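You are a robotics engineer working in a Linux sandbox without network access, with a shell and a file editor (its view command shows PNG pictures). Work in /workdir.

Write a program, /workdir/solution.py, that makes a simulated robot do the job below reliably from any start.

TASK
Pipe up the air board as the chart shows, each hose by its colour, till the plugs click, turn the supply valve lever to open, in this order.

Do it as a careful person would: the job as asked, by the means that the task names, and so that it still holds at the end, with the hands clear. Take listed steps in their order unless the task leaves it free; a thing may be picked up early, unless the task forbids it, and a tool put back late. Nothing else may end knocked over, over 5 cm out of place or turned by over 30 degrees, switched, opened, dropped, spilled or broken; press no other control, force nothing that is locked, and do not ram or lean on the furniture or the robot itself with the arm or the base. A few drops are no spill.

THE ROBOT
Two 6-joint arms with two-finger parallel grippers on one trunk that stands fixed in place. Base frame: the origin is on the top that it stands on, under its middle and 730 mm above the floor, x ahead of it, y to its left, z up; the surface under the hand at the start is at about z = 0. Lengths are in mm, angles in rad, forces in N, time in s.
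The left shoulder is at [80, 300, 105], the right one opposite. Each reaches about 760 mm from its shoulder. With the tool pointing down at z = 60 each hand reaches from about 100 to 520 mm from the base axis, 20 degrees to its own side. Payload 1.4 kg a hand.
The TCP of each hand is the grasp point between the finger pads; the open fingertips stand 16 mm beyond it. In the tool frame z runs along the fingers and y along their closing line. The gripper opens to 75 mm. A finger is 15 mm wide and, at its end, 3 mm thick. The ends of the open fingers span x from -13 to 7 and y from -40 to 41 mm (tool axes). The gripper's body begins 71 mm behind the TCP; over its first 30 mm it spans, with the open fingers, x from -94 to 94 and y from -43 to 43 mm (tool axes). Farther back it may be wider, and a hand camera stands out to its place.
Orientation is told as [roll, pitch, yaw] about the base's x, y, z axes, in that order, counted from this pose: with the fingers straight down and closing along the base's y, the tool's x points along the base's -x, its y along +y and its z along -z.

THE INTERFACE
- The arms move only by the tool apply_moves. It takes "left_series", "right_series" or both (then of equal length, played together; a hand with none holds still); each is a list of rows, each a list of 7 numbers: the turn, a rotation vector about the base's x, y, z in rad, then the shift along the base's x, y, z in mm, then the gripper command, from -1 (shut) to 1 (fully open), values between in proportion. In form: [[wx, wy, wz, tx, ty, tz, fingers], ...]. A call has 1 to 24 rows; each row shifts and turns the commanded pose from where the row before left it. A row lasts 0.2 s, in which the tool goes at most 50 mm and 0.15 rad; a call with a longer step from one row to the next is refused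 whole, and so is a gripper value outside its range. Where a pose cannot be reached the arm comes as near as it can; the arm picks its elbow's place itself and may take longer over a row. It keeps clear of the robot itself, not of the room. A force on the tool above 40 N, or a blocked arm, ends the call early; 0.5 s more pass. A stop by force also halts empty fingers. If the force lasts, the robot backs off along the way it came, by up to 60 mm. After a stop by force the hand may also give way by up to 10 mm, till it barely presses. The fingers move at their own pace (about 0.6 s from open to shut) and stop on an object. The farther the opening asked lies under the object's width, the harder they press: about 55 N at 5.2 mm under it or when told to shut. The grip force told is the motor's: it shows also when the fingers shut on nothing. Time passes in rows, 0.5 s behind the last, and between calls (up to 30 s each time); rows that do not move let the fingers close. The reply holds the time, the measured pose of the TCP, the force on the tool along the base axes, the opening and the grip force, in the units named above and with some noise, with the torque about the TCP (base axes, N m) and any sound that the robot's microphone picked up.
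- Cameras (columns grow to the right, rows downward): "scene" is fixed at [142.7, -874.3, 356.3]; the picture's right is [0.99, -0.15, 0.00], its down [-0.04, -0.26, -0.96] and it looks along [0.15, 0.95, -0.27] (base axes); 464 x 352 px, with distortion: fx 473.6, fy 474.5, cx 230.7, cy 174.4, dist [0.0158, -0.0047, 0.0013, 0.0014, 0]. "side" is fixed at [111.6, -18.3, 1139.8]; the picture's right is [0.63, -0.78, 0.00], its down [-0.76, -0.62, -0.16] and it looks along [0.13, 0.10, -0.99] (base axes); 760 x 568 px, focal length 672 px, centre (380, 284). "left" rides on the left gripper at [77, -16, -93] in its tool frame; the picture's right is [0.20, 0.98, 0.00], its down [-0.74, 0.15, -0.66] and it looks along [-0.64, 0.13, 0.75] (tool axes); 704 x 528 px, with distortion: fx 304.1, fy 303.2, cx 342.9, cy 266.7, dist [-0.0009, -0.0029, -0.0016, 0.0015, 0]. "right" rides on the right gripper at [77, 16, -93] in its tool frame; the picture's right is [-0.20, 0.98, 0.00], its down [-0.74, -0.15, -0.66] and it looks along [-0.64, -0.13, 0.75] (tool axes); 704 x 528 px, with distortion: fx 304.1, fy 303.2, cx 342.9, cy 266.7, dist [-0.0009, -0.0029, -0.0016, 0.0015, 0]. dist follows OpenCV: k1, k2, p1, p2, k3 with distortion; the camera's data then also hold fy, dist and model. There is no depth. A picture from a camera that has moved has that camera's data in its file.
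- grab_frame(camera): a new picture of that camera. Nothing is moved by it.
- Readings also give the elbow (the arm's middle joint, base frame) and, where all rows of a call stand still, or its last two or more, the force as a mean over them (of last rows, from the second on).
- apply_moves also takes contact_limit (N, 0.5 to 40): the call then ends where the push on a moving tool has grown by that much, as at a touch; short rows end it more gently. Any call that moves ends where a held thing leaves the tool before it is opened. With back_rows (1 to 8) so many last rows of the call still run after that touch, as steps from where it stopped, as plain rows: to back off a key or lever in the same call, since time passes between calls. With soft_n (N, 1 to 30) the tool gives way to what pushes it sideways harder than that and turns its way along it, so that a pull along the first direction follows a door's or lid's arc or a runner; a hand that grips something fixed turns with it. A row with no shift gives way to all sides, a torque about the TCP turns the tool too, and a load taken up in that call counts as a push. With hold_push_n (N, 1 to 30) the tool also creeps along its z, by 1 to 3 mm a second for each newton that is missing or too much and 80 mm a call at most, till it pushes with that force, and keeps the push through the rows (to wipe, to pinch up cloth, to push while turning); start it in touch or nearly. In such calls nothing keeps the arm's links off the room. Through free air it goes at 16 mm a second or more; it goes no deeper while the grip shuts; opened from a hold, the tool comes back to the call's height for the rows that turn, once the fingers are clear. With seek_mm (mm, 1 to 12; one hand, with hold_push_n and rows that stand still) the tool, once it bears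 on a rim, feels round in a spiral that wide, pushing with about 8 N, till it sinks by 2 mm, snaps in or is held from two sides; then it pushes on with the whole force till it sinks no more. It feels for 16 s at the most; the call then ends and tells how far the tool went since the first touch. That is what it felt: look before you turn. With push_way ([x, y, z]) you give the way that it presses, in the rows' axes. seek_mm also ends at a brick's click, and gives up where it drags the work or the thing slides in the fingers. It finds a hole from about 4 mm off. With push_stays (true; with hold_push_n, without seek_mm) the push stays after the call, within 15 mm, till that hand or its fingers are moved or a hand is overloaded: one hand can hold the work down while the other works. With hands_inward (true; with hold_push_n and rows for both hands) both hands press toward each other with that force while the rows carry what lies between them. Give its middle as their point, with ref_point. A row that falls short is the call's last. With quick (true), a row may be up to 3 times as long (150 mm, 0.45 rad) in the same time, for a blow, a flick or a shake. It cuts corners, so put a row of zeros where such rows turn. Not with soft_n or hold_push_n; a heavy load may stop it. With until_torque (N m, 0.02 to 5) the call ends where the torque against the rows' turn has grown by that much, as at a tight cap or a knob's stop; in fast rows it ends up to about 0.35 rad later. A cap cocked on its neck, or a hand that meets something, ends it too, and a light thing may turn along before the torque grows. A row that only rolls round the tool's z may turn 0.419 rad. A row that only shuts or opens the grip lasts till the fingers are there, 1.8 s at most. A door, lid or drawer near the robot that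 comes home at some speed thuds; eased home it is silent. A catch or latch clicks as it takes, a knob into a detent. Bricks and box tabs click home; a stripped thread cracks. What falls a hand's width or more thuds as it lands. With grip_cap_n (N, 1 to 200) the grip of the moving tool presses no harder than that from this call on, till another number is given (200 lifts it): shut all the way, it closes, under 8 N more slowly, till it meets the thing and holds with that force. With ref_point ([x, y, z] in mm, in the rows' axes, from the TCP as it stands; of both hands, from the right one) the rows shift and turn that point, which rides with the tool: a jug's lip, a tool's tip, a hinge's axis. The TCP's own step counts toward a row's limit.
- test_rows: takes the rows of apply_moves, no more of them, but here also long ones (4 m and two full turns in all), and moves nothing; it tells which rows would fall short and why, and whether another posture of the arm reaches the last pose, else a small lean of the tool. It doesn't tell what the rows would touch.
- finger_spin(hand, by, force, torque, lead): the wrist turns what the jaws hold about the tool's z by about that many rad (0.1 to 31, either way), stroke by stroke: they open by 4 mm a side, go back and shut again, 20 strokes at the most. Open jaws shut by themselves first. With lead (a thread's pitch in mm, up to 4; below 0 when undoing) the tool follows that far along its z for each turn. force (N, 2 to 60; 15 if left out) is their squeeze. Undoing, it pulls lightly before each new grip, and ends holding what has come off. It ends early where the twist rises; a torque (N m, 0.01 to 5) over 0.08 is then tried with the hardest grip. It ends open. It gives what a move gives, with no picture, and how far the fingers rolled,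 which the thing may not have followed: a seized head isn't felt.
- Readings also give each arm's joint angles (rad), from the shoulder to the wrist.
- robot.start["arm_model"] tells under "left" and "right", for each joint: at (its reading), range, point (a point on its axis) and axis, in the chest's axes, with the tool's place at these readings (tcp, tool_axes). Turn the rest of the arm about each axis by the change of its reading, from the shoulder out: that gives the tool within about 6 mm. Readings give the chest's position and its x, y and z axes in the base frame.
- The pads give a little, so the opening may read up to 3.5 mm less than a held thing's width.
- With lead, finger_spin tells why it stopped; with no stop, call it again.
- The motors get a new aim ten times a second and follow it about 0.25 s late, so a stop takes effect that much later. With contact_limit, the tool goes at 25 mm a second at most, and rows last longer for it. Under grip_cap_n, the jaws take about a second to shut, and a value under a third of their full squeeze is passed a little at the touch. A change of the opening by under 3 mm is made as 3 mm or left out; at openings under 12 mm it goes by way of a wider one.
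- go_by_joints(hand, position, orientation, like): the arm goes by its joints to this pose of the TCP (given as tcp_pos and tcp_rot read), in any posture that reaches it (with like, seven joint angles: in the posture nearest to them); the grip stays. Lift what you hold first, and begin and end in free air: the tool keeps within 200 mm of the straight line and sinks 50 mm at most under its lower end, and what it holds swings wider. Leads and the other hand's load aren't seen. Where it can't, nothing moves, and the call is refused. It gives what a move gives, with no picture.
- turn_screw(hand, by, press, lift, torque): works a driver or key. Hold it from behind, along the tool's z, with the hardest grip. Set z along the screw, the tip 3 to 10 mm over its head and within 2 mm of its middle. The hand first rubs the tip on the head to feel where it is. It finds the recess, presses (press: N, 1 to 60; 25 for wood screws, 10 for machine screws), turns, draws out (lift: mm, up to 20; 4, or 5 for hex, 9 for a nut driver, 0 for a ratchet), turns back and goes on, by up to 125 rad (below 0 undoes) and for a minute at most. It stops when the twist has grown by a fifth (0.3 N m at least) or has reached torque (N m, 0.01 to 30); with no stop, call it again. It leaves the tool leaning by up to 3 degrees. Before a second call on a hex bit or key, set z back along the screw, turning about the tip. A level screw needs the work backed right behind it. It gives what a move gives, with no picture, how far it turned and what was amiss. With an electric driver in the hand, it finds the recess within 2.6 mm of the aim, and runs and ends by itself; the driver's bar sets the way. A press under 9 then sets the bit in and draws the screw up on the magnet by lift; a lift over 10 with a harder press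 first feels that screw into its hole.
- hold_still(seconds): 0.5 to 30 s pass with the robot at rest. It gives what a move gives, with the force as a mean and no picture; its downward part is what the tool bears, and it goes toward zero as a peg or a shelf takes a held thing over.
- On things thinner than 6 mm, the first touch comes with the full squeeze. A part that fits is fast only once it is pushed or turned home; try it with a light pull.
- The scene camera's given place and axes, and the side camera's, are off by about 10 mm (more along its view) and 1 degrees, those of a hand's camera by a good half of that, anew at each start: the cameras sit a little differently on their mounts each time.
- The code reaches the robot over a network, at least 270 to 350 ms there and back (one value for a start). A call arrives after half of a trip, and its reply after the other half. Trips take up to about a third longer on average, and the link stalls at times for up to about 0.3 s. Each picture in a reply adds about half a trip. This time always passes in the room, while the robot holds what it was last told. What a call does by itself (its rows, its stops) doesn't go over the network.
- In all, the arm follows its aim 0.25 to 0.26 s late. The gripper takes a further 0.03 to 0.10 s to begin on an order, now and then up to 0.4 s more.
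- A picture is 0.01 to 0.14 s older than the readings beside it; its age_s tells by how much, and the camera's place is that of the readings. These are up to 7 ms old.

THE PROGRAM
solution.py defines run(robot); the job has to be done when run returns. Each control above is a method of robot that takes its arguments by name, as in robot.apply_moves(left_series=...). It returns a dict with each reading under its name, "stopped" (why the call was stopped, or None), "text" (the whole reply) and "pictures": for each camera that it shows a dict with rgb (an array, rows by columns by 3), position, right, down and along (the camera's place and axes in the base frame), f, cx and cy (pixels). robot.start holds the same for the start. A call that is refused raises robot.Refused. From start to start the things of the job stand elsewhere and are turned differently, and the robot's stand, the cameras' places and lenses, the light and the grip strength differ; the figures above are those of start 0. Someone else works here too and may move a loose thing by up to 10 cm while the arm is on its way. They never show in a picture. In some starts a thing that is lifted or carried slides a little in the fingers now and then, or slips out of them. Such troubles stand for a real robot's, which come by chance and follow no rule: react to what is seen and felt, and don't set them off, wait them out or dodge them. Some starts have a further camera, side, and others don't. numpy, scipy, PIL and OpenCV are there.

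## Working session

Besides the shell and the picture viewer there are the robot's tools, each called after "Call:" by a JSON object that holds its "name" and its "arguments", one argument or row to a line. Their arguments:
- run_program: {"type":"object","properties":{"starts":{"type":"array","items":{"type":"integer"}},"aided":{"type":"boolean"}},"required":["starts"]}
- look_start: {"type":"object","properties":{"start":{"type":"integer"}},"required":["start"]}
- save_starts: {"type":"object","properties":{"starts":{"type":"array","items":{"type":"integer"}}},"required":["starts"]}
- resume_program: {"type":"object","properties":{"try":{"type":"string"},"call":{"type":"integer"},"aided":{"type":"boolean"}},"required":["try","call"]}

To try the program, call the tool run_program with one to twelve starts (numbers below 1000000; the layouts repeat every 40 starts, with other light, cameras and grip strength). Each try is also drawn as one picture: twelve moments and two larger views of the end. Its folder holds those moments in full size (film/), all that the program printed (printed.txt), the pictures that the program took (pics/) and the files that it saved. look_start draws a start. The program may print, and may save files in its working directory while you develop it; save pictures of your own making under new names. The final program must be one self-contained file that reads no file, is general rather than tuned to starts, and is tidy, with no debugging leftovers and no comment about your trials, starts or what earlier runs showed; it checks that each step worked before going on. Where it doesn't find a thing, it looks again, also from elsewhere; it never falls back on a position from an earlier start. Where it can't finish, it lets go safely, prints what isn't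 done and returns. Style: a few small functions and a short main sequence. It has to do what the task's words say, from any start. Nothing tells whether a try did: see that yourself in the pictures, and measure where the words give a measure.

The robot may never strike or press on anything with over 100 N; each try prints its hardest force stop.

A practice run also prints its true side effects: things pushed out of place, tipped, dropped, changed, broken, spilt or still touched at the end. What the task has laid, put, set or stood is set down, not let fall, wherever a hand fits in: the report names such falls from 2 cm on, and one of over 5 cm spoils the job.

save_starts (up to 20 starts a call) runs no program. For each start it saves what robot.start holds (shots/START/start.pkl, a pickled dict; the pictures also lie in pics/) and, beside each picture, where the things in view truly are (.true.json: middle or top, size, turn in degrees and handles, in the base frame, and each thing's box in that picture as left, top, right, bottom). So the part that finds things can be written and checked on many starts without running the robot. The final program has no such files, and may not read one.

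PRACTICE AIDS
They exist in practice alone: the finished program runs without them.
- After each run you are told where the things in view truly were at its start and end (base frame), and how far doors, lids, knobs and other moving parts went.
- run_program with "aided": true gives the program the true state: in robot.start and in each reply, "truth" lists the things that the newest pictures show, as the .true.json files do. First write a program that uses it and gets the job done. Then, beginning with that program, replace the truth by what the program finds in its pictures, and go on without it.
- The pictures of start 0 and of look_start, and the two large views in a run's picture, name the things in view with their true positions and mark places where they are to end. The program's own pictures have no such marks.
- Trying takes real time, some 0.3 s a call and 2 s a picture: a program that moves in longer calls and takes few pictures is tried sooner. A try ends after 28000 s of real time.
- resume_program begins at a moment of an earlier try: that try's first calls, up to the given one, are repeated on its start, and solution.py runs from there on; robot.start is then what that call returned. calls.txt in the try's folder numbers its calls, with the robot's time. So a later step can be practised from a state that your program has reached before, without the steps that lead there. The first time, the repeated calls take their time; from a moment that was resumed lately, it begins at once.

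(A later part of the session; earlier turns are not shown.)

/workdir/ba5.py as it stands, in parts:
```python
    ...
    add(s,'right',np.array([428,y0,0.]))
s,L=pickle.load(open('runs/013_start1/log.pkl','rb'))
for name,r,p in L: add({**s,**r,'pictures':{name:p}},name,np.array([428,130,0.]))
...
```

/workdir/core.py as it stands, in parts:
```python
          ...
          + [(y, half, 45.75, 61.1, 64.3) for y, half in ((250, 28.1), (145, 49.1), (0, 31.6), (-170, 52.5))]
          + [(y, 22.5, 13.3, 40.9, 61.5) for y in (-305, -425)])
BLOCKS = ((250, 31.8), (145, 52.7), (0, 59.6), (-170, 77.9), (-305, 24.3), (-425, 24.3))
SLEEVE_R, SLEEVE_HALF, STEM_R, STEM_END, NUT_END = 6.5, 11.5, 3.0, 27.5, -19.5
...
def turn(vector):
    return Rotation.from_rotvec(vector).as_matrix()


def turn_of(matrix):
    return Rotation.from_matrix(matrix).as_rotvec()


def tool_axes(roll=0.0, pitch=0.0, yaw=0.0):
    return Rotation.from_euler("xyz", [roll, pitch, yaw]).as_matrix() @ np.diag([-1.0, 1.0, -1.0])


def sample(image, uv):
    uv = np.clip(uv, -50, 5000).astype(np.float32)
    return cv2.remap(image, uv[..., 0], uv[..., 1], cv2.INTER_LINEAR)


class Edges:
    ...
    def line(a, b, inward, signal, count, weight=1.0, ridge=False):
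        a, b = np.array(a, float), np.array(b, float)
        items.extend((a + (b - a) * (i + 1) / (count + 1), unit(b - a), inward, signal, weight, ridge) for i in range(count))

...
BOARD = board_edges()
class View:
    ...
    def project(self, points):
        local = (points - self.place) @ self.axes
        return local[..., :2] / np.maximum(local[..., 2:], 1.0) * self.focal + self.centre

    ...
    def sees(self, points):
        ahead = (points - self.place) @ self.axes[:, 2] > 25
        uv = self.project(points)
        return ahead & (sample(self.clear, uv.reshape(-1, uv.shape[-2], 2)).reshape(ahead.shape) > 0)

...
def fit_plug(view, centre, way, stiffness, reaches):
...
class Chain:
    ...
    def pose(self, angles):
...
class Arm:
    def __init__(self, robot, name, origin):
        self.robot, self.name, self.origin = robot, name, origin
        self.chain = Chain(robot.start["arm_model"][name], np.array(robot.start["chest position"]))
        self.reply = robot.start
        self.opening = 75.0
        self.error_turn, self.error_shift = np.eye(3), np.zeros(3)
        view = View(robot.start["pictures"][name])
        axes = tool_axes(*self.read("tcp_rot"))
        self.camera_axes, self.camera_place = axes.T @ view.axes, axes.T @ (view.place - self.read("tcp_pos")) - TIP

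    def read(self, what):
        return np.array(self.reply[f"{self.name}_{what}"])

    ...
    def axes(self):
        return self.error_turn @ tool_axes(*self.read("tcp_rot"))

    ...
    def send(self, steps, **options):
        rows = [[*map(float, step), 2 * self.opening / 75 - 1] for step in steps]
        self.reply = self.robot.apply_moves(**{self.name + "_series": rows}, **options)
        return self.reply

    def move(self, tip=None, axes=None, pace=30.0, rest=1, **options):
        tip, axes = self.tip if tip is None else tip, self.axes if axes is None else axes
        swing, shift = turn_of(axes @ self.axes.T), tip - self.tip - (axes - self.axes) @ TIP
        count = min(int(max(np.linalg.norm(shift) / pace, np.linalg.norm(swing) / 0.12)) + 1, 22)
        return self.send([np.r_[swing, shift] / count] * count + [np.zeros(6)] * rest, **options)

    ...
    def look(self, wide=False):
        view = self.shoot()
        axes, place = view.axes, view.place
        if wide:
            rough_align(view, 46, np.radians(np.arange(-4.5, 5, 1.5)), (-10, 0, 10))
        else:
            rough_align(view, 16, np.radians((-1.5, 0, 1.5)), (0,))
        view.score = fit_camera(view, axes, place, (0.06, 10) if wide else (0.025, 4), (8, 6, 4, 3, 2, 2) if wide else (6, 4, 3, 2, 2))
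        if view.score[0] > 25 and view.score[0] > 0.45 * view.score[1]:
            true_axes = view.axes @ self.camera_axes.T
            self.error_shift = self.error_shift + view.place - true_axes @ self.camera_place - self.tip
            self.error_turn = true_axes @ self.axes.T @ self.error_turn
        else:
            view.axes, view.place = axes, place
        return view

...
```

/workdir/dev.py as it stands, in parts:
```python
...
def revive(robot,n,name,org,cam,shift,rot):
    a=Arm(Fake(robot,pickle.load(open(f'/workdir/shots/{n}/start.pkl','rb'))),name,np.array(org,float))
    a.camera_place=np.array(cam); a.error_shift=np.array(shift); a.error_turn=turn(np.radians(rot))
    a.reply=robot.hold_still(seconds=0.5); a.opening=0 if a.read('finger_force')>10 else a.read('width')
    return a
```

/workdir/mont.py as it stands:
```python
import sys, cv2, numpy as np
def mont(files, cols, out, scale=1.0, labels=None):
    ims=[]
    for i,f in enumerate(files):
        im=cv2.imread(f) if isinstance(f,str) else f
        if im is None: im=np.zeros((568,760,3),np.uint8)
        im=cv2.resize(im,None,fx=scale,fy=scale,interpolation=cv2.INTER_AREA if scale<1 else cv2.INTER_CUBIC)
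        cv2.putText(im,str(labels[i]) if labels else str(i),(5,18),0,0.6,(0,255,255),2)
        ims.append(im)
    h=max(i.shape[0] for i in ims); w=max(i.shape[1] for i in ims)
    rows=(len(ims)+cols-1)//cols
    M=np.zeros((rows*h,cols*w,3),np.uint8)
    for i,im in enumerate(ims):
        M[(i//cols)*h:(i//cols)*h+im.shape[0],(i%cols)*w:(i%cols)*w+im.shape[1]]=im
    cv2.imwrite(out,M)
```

```bash
cd /workdir && sed -i 's/(y, 22.5, 13.3, 40.9, 61.5)/(y, 22.1, 10.75, 39.2, 64.5)/; s/(-305, 24.3), (-425, 24.3)/(-305, 24.7), (-425, 24.7)/' core.py && tail -8 runs/012_start0/calls.txt | tr '\n' ';' && cat > solution.py <<'E'
import sys; sys.path.insert(0,'/workdir')
from dev import *
K=np.array([80,80,80,10,10,10.])*1000
def run(robot):
    a=revive(robot,0,'left',[428,130,0],[69.31,-13.54,-108.1],[-2.16,-1.85,-0.7],[-1.17,0,-0.7])
    hc,hw=np.array([-4.98,0,-4.1]),np.array([-.962,0,.272])
    def inhand(tag=None):
        v=a.look()
        T=np.kron(np.eye(2),a.axes); S=T@np.diag([.1,1,.1,100,30,100])@T.T
        c,way,q=fit_plug(v,a.tip+a.axes@hc,a.axes@hw,S,(5,3,2,2))
        if tag: print(tag,c+way*STEM_END-[0,250,45],'way',way[1:],'F',a.read('contact_force'),a.reply['stopped'] or '',a.reply.get('heard',''))
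        return c,way
    def servo(goal,tol=0.7):
        for k in range(8):
            c,way=inhand(); e=goal-(c+way*STEM_END)
            if np.abs(e[1:]).max()<tol and abs(e[0])<2: break
            sw=np.cross(way,X) if k<2 else np.zeros(3); R=turn(sw)@a.axes
            a.move(goal-R@a.axes.T@(c+way*STEM_END-a.tip),R,pace=15)
        print('servo',k,c+way*STEM_END-[0,250,45])
    for dy,dz in ((2.5,0),(-2.5,0),(0,2.5),(0,-2.5),(4,0),(0,4),(0,-4)):
        servo(np.array([-4,250+dy,45+dz]))
        q0=a.read('joint angles')[a.chain.used]; t0,R0,J=a.chain.pose(q0)
        def rows(fs):
            P=[a.chain.pose(q0+J[3]*f/K) for f in fs]
            return [np.r_[turn_of(q[1]@p[1].T),q[0]-p[0]] for p,q in zip(P,P[1:])]
        a.send([[0,0,0,3,0,0]]*3+[np.zeros(6)]); inhand('  touch')
        a.send(rows([0,1.5,3,4.5,6,7.5,9,9,9,6,3,0])); inhand('  load ')
        a.send([[0,0,0,-6,0,0]]*5+[np.zeros(6)]); c,way=inhand()
        if (c+way*STEM_END)[0]>0:
            a.send(rows([0,-2,-4,-6,-6,-3,0])); inhand('  pulled')
E
```

```text
17 22.3 s apply_moves;18 22.8 s grab_frame;19 24.3 s apply_moves;20 24.7 s grab_frame;21 26.8 s apply_moves;22 27.2 s grab_frame;23 30.2 s apply_moves;24 30.6 s grab_frame;
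```

Call:
{"name": "resume_program", "arguments": {
  "try": "012_start0",
  "call": 20,
  "aided": true
}}

```text
start 0: the program ran to its end; ended at 192 s after 144 calls; force stops 0; side effects: air white hose a is still touched; picture: runs/014_start0/film.png
truly, at the start (base frame, mm): yellow air hose middle [176.0, 254.0, 5.0]; yellow hose plug middle [288.0, 287.0, 7.0], turned -98.0 degrees; yellow hose plug middle [263.0, 182.0, 7.0], turned -103.0 degrees; white air hose middle [279.0, 204.0, 4.0]; white hose plug middle [374.0, 265.0, 7.0], turned -84.0 degrees; white hose plug middle [385.0, 166.0, 7.0], turned -83.0 degrees; green air hose middle [267.0, 16.0, 4.0]; green hose plug middle [361.0, 76.0, 7.0], turned -85.0 degrees; green hose plug middle [373.0, -24.0, 7.0], turned -84.0 degrees; blue air hose middle [186.0, 4.0, 8.0]; blue hose plug middle [294.0, -2.0, 7.0], turned -120.0 degrees; blue hose plug middle [258.0, -82.0, 7.0], turned -115.0 degrees; red air hose middle [244.0, -99.0, 4.0]; red hose plug middle [356.0, -116.0, 7.0], turned -125.0 degrees; red hose plug middle [299.0, -198.0, 7.0], turned -125.0 degrees; supply valve lever middle [516.0, 83.0, 81.0], turned to 0.0 degrees (shut 0.0, open 90.0)
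truly, at the end (base frame, mm): yellow air hose middle [193.0, 294.0, 5.0]; yellow hose plug middle [287.0, 340.0, 7.0], turned -87.0 degrees; yellow hose plug middle [288.0, 305.0, 7.0], turned -57.0 degrees; white air hose middle [291.0, 326.0, 16.0]; white hose plug middle [368.0, 375.0, 47.0], turned -92.0 degrees; white hose plug middle [412.0, 302.0, 6.0], turned -82.0 degrees; green air hose middle [267.0, 16.0, 4.0]; green hose plug middle [361.0, 76.0, 7.0], turned -85.0 degrees; green hose plug middle [373.0, -24.0, 7.0], turned -84.0 degrees; blue air hose middle [186.0, 4.0, 8.0]; blue hose plug middle [294.0, -2.0, 7.0], turned -120.0 degrees; blue hose plug middle [258.0, -82.0, 7.0], turned -115.0 degrees; red air hose middle [244.0, -99.0, 4.0]; red hose plug middle [356.0, -116.0, 7.0], turned -125.0 degrees; red hose plug middle [299.0, -198.0, 7.0], turned -125.0 degrees; supply valve lever middle [516.0, 83.0, 81.0], turned to 0.0 degrees (shut 0.0, open 90.0)
truly, parts that move: supply valve lever turns from 0 (shut) to 90 (open) degrees: 0 at the start, 0 to 0 on the way, 0 at the end
servo 1 [-4.03  2.76 -0.3 ]
  touch [ 0.94  4.   -1.42] way [-0.   -0.02] F [-4.5 -2.7 -1.6]  
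  load  [ 0.64  3.9  -1.05] way [-0.   -0.02] F [-3.3 -1.6 -1.3]  
servo 7 [-3.16 -1.71  0.05]
  touch [-0.37 -0.92 -1.23] way [0. 0.] F [-3.3 -0.7 -1.2]  
  load  [7.2  0.23 0.79] way [0.   0.02] F [ 2.1  0.8 -0.1]  
  pulled [-32.95  -1.13  -9.19] way [ 0.   -0.04] F [-1.  -0.2 -2.3]  
servo 7 [-3.31  0.94  2.52]
  touch [-1.51  1.67  1.31] way [-0. -0.] F [-3.9 -0.5 -0.7]  
  load  [5.76 0.35 0.75] way [-0.    0.01] F [ 2.5 -0.7 -1.5]  
servo 7 [-14.34  -0.07  -2.7 ]
  touch [-7.68 -0.3  -1.36] way [ 0.05 -0.01] F [-2.7  0.1 -0.7]  
  load  [-1.28  1.    3.35] way [ 0.04 -0.01] F [2.9 0.5 0.5]  
servo 7 [-15.     4.01  -2.24]
  touch [-10.42   5.29  -4.17] way [0.02 0.1 ] F [-2.  -0.1 -0.2]  
  load  [-2.66  5.57 -1.52] way [-0.01  0.09] F [-1.9 -1.2 -0.7]  
servo 7 [-16.48   1.31   0.07]
  touch [-10.08   2.52   0.58] way [-0.02  0.03] F [-2.5 -0.4 -1.8]  
  load  [-2.82  1.28  3.9 ] way [-0.02  0.04] F [-4.  -0.5 -0.7]  
servo 7 [-15.48   0.75  -8.65]
  touch [-6.19  0.62 -2.41] way [-0.03  0.08] F [-4.1 -1.1 -2.1]  
  load  [ 0.12 -0.75  2.8 ] way [-0.04  0.12] F [-1.6 -0.9  0.1]
```

```bash
cd /workdir && ls runs/014_start0/pics/*.json | wc -l; python - <<'E'
import glob,json,cv2,numpy as np
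from mont import *
fs=sorted(glob.glob('runs/014_start0/pics/*_left.json'))
for f in fs[20:48]: print(f[-13:-10],json.load(open(f))['position'],end='; ')
mont([cv2.imread(f[:-4]+'png')[60:380,180:520] for f in fs[26:38]],4,'v/a.png',1.2,[f[-13:-10] for f in fs[26:38]])
E
```

```text
73
071 [292.5, 361.3, 127.3]; 074 [292.5, 361.5, 127.4]; 076 [292.3, 362.2, 127.3]; 079 [292.1, 362.7, 127.3]; 081 [292.2, 363.0, 127.4]; 083 [291.6, 364.5, 127.4]; 087 [294.1, 364.4, 126.2]; 090 [299.7, 364.5, 124.0]; 092 [271.4, 364.3, 124.2]; 093 [271.3, 364.4, 124.2]; 096 [281.5, 365.7, 124.4]; 098 [283.3, 362.8, 123.8]; 100 [274.8, 360.9, 120.5]; 103 [273.0, 359.8, 124.0]; 105 [274.1, 360.2, 126.3]; 107 [274.1, 360.1, 126.9]; 110 [274.6, 360.0, 128.9]; 113 [280.1, 359.7, 130.1]; 116 [285.1, 359.6, 132.1]; 118 [254.8, 358.3, 129.5]; 119 [254.8, 358.3, 129.5]; 121 [269.2, 369.1, 127.8]; 124 [269.9, 367.3, 119.7]; 126 [269.9, 367.3, 120.9]; 128 [268.9, 367.0, 121.7]; 131 [268.1, 366.6, 120.8]; 133 [268.0, 366.6, 120.8]; 135 [268.5, 366.7, 120.5]; 
```

View /workdir/v/a.png

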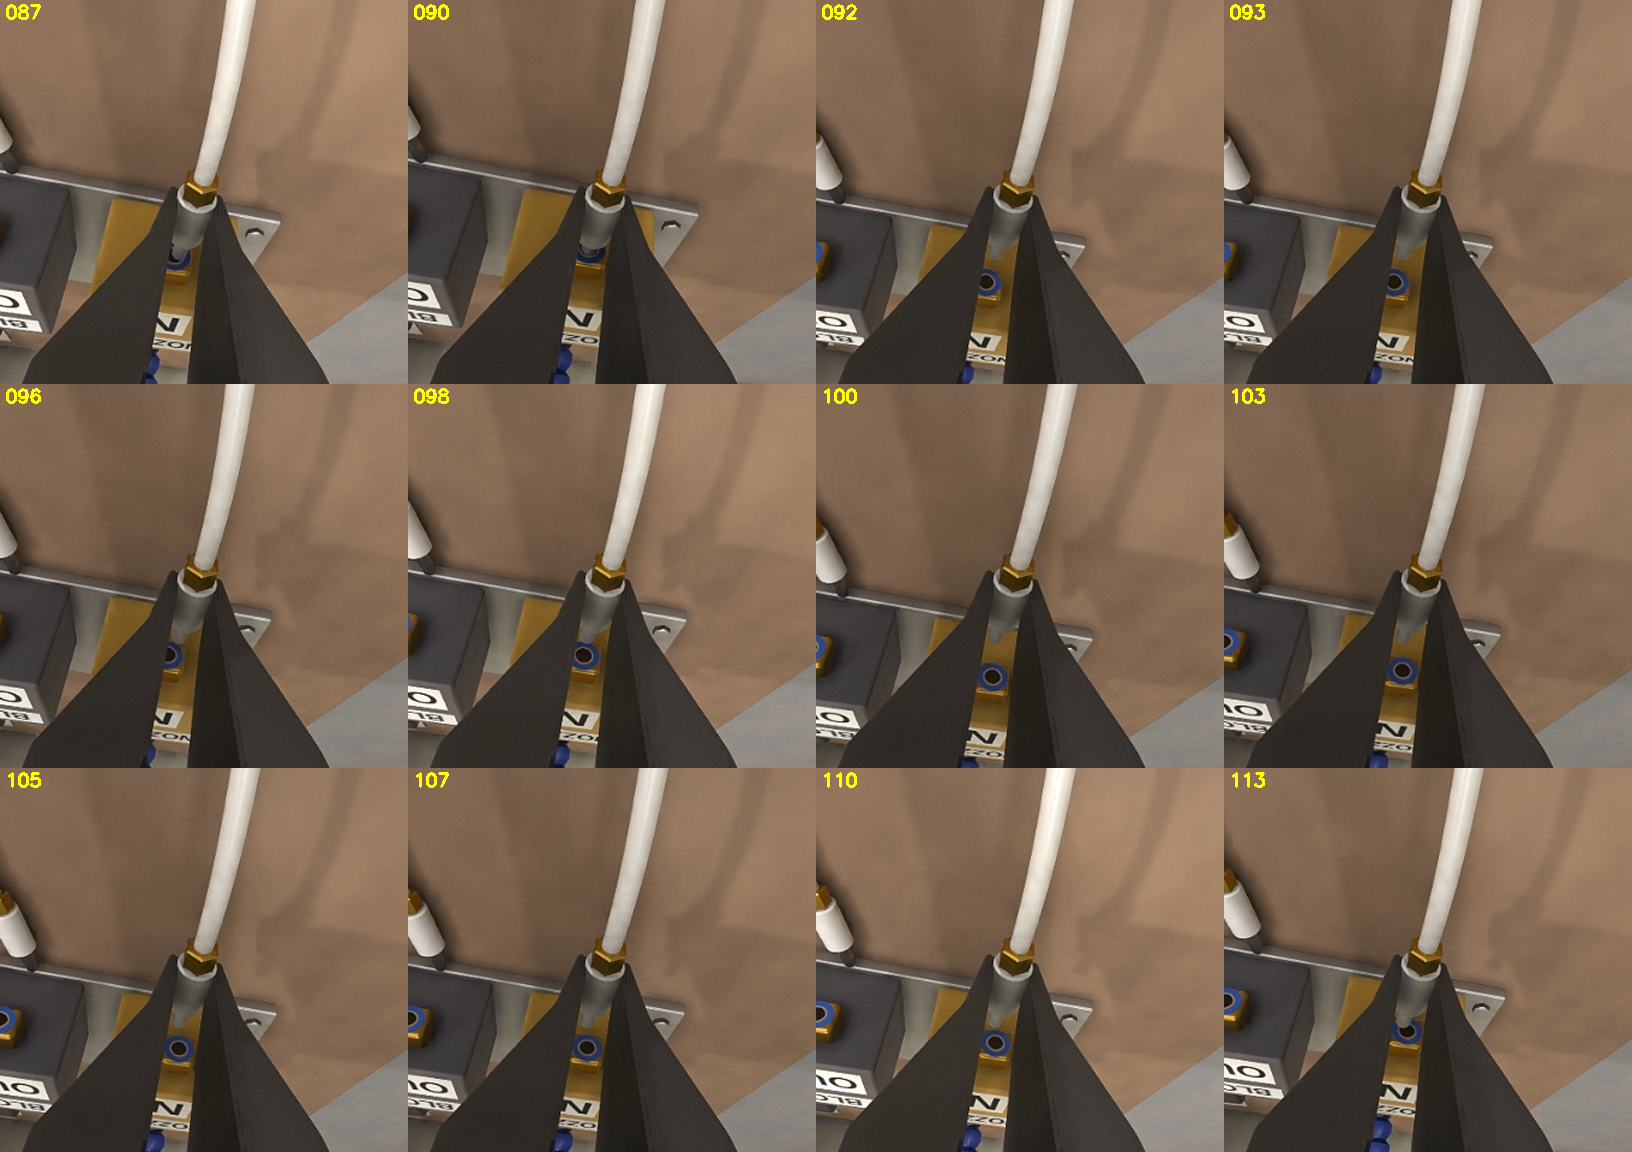

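```bash
cd /workdir && python - <<'E'
s=open('core.py').read()
s=s.replace("""            self.error_turn = true_axes @ self.axes.T @ self.error_turn
""","""            self.error_turn = turn(turn_of(true_axes @ tool_axes(*self.read("tcp_rot")).T))
""")
open('core.py','w').write(s)
E
cat > t_e.py <<'E'
from dev import *
s,L=pickle.load(open('runs/013_start1/log.pkl','rb'))
ims=[]
for name,r,p in L:
    class R:
        start={**s,**r,'pictures':{name:p}}
        def grab_frame(self,camera): return self.start
    a=Arm(R(),name,np.array([428,130,0.])); v=a.look(True)
    wide=v.project(BOARD.point+BOARD.inward*1.8); use=v.sees(BOARD.point)&(BOARD.weight==1)
    white=np.percentile(sample(v.image,wide[use][None])[0],70,axis=0)
    print(name,np.round(v.score),'err',a.error_shift,np.degrees(turn_of(a.error_turn)),'white',white.round(),'table',np.median(v.image[20:120,250:450].reshape(-1,3),0).round(),'finger',np.median(v.image[455:470,430:470].reshape(-1,3),0).round())
for n in (0,8,12):
    s=pickle.load(open(f'shots/{n}/start.pkl','rb')); y0={0:130,8:30,12:180}[n]
    class R:
        start=s
        def grab_frame(self,camera): return s
    v=Arm(R(),'left',np.array([428,y0,0.])).look(True)
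    g=np.mgrid[130:20:-.25,40:-110:-.25]
    ims.append(sample(v.rgb,v.project(np.dstack([g[0],g[1],0*g[0]+86])))[:,:,::-1].copy())
for name,r,p in (L[1],L[5],L[2]):
    s,_=pickle.load(open('runs/013_start1/log.pkl','rb'))
    class R:
        start={**s,**r,'pictures':{name:p}}
        def grab_frame(self,camera): return self.start
    v=Arm(R(),name,np.array([428,130,0.])).look(True)
    ims.append(sample(v.rgb,v.project(np.dstack([g[0],g[1],0*g[0]+86])))[:,:,::-1].copy())
for im in ims:
    for y in range(-100,41,20): cv2.line(im,((40-y)*4,0),((40-y)*4,440),(0,255,0),1); cv2.putText(im,str(y),((40-y)*4,435),0,.4,(0,255,255))
    for x in range(28,130,20): cv2.line(im,(0,(130-x)*4),(600,(130-x)*4),(0,255,0),1); cv2.putText(im,str(x),(0,(130-x)*4),0,.4,(0,255,255))
from mont import mont
mont(ims,3,'v/a.png',0.9)
E
python t_e.py; python -c "
import json
print([t for t in json.load(open('/workdir/shots/0/pics/000_side.true.json'))['things'] if 'pivot' in t])"
```

```text
left [190. 207.] err [ 6.7  -0.31 -4.43] [-0.23  0.66 -2.24] white [215. 219. 215.] table [137. 116.  90.] finger [47. 48. 45.]
left [303. 354.] err [ 6.65  3.2  -5.11] [ 0.55  1.16 -2.1 ] white [218. 218. 213.] table [149. 128. 104.] finger [60. 60. 58.]
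left [174. 215.] err [ 6.89  3.09 -4.86] [ 0.73  1.05 -1.95] white [227. 232. 230.] table [157. 135. 110.] finger [64. 65. 64.]
left [182. 214.] err [ 7.37 -0.41 -2.89] [-0.28  0.87 -2.24] white [230. 228. 219.] table [149. 125.  98.] finger [60. 60. 58.]
right [57. 72.] err [ 5.95  2.07 -3.38] [ 1.98 -2.49 -1.16] white [246. 241. 226.] table [163. 130. 102.] finger [192. 182. 159.]
right [251. 280.] err [-0.17 10.6  -3.83] [ 3.8  -0.83 -1.55] white [220. 212. 201.] table [149. 119.  94.] finger [220. 208. 192.]
right [204. 235.] err [-1.3  11.86 -3.76] [ 3.82 -0.2  -1.66] white [216. 210. 198.] table [150. 121.  96.] finger [194. 185. 171.]
right [ 90. 120.] err [ 7.15  0.62 -1.42] [ 1.42 -2.41 -1.09] white [222. 214. 199.] table [148. 118.  92.] finger [175. 166. 144.]
[{'name': 'supply valve lever', 'centre': [516.0, 83.0, 81.0], 'handles': [[516.0, 72.0, 83.0]], 'moves': 'turns', 'axis': [0.0, 0.0, -1.0], 'pivot': [516.0, 130.0, 78.0], 'now': 0.0, 'shut_open': [0.0, 90.0], 'box': [456, 150, 505, 189]}]
```

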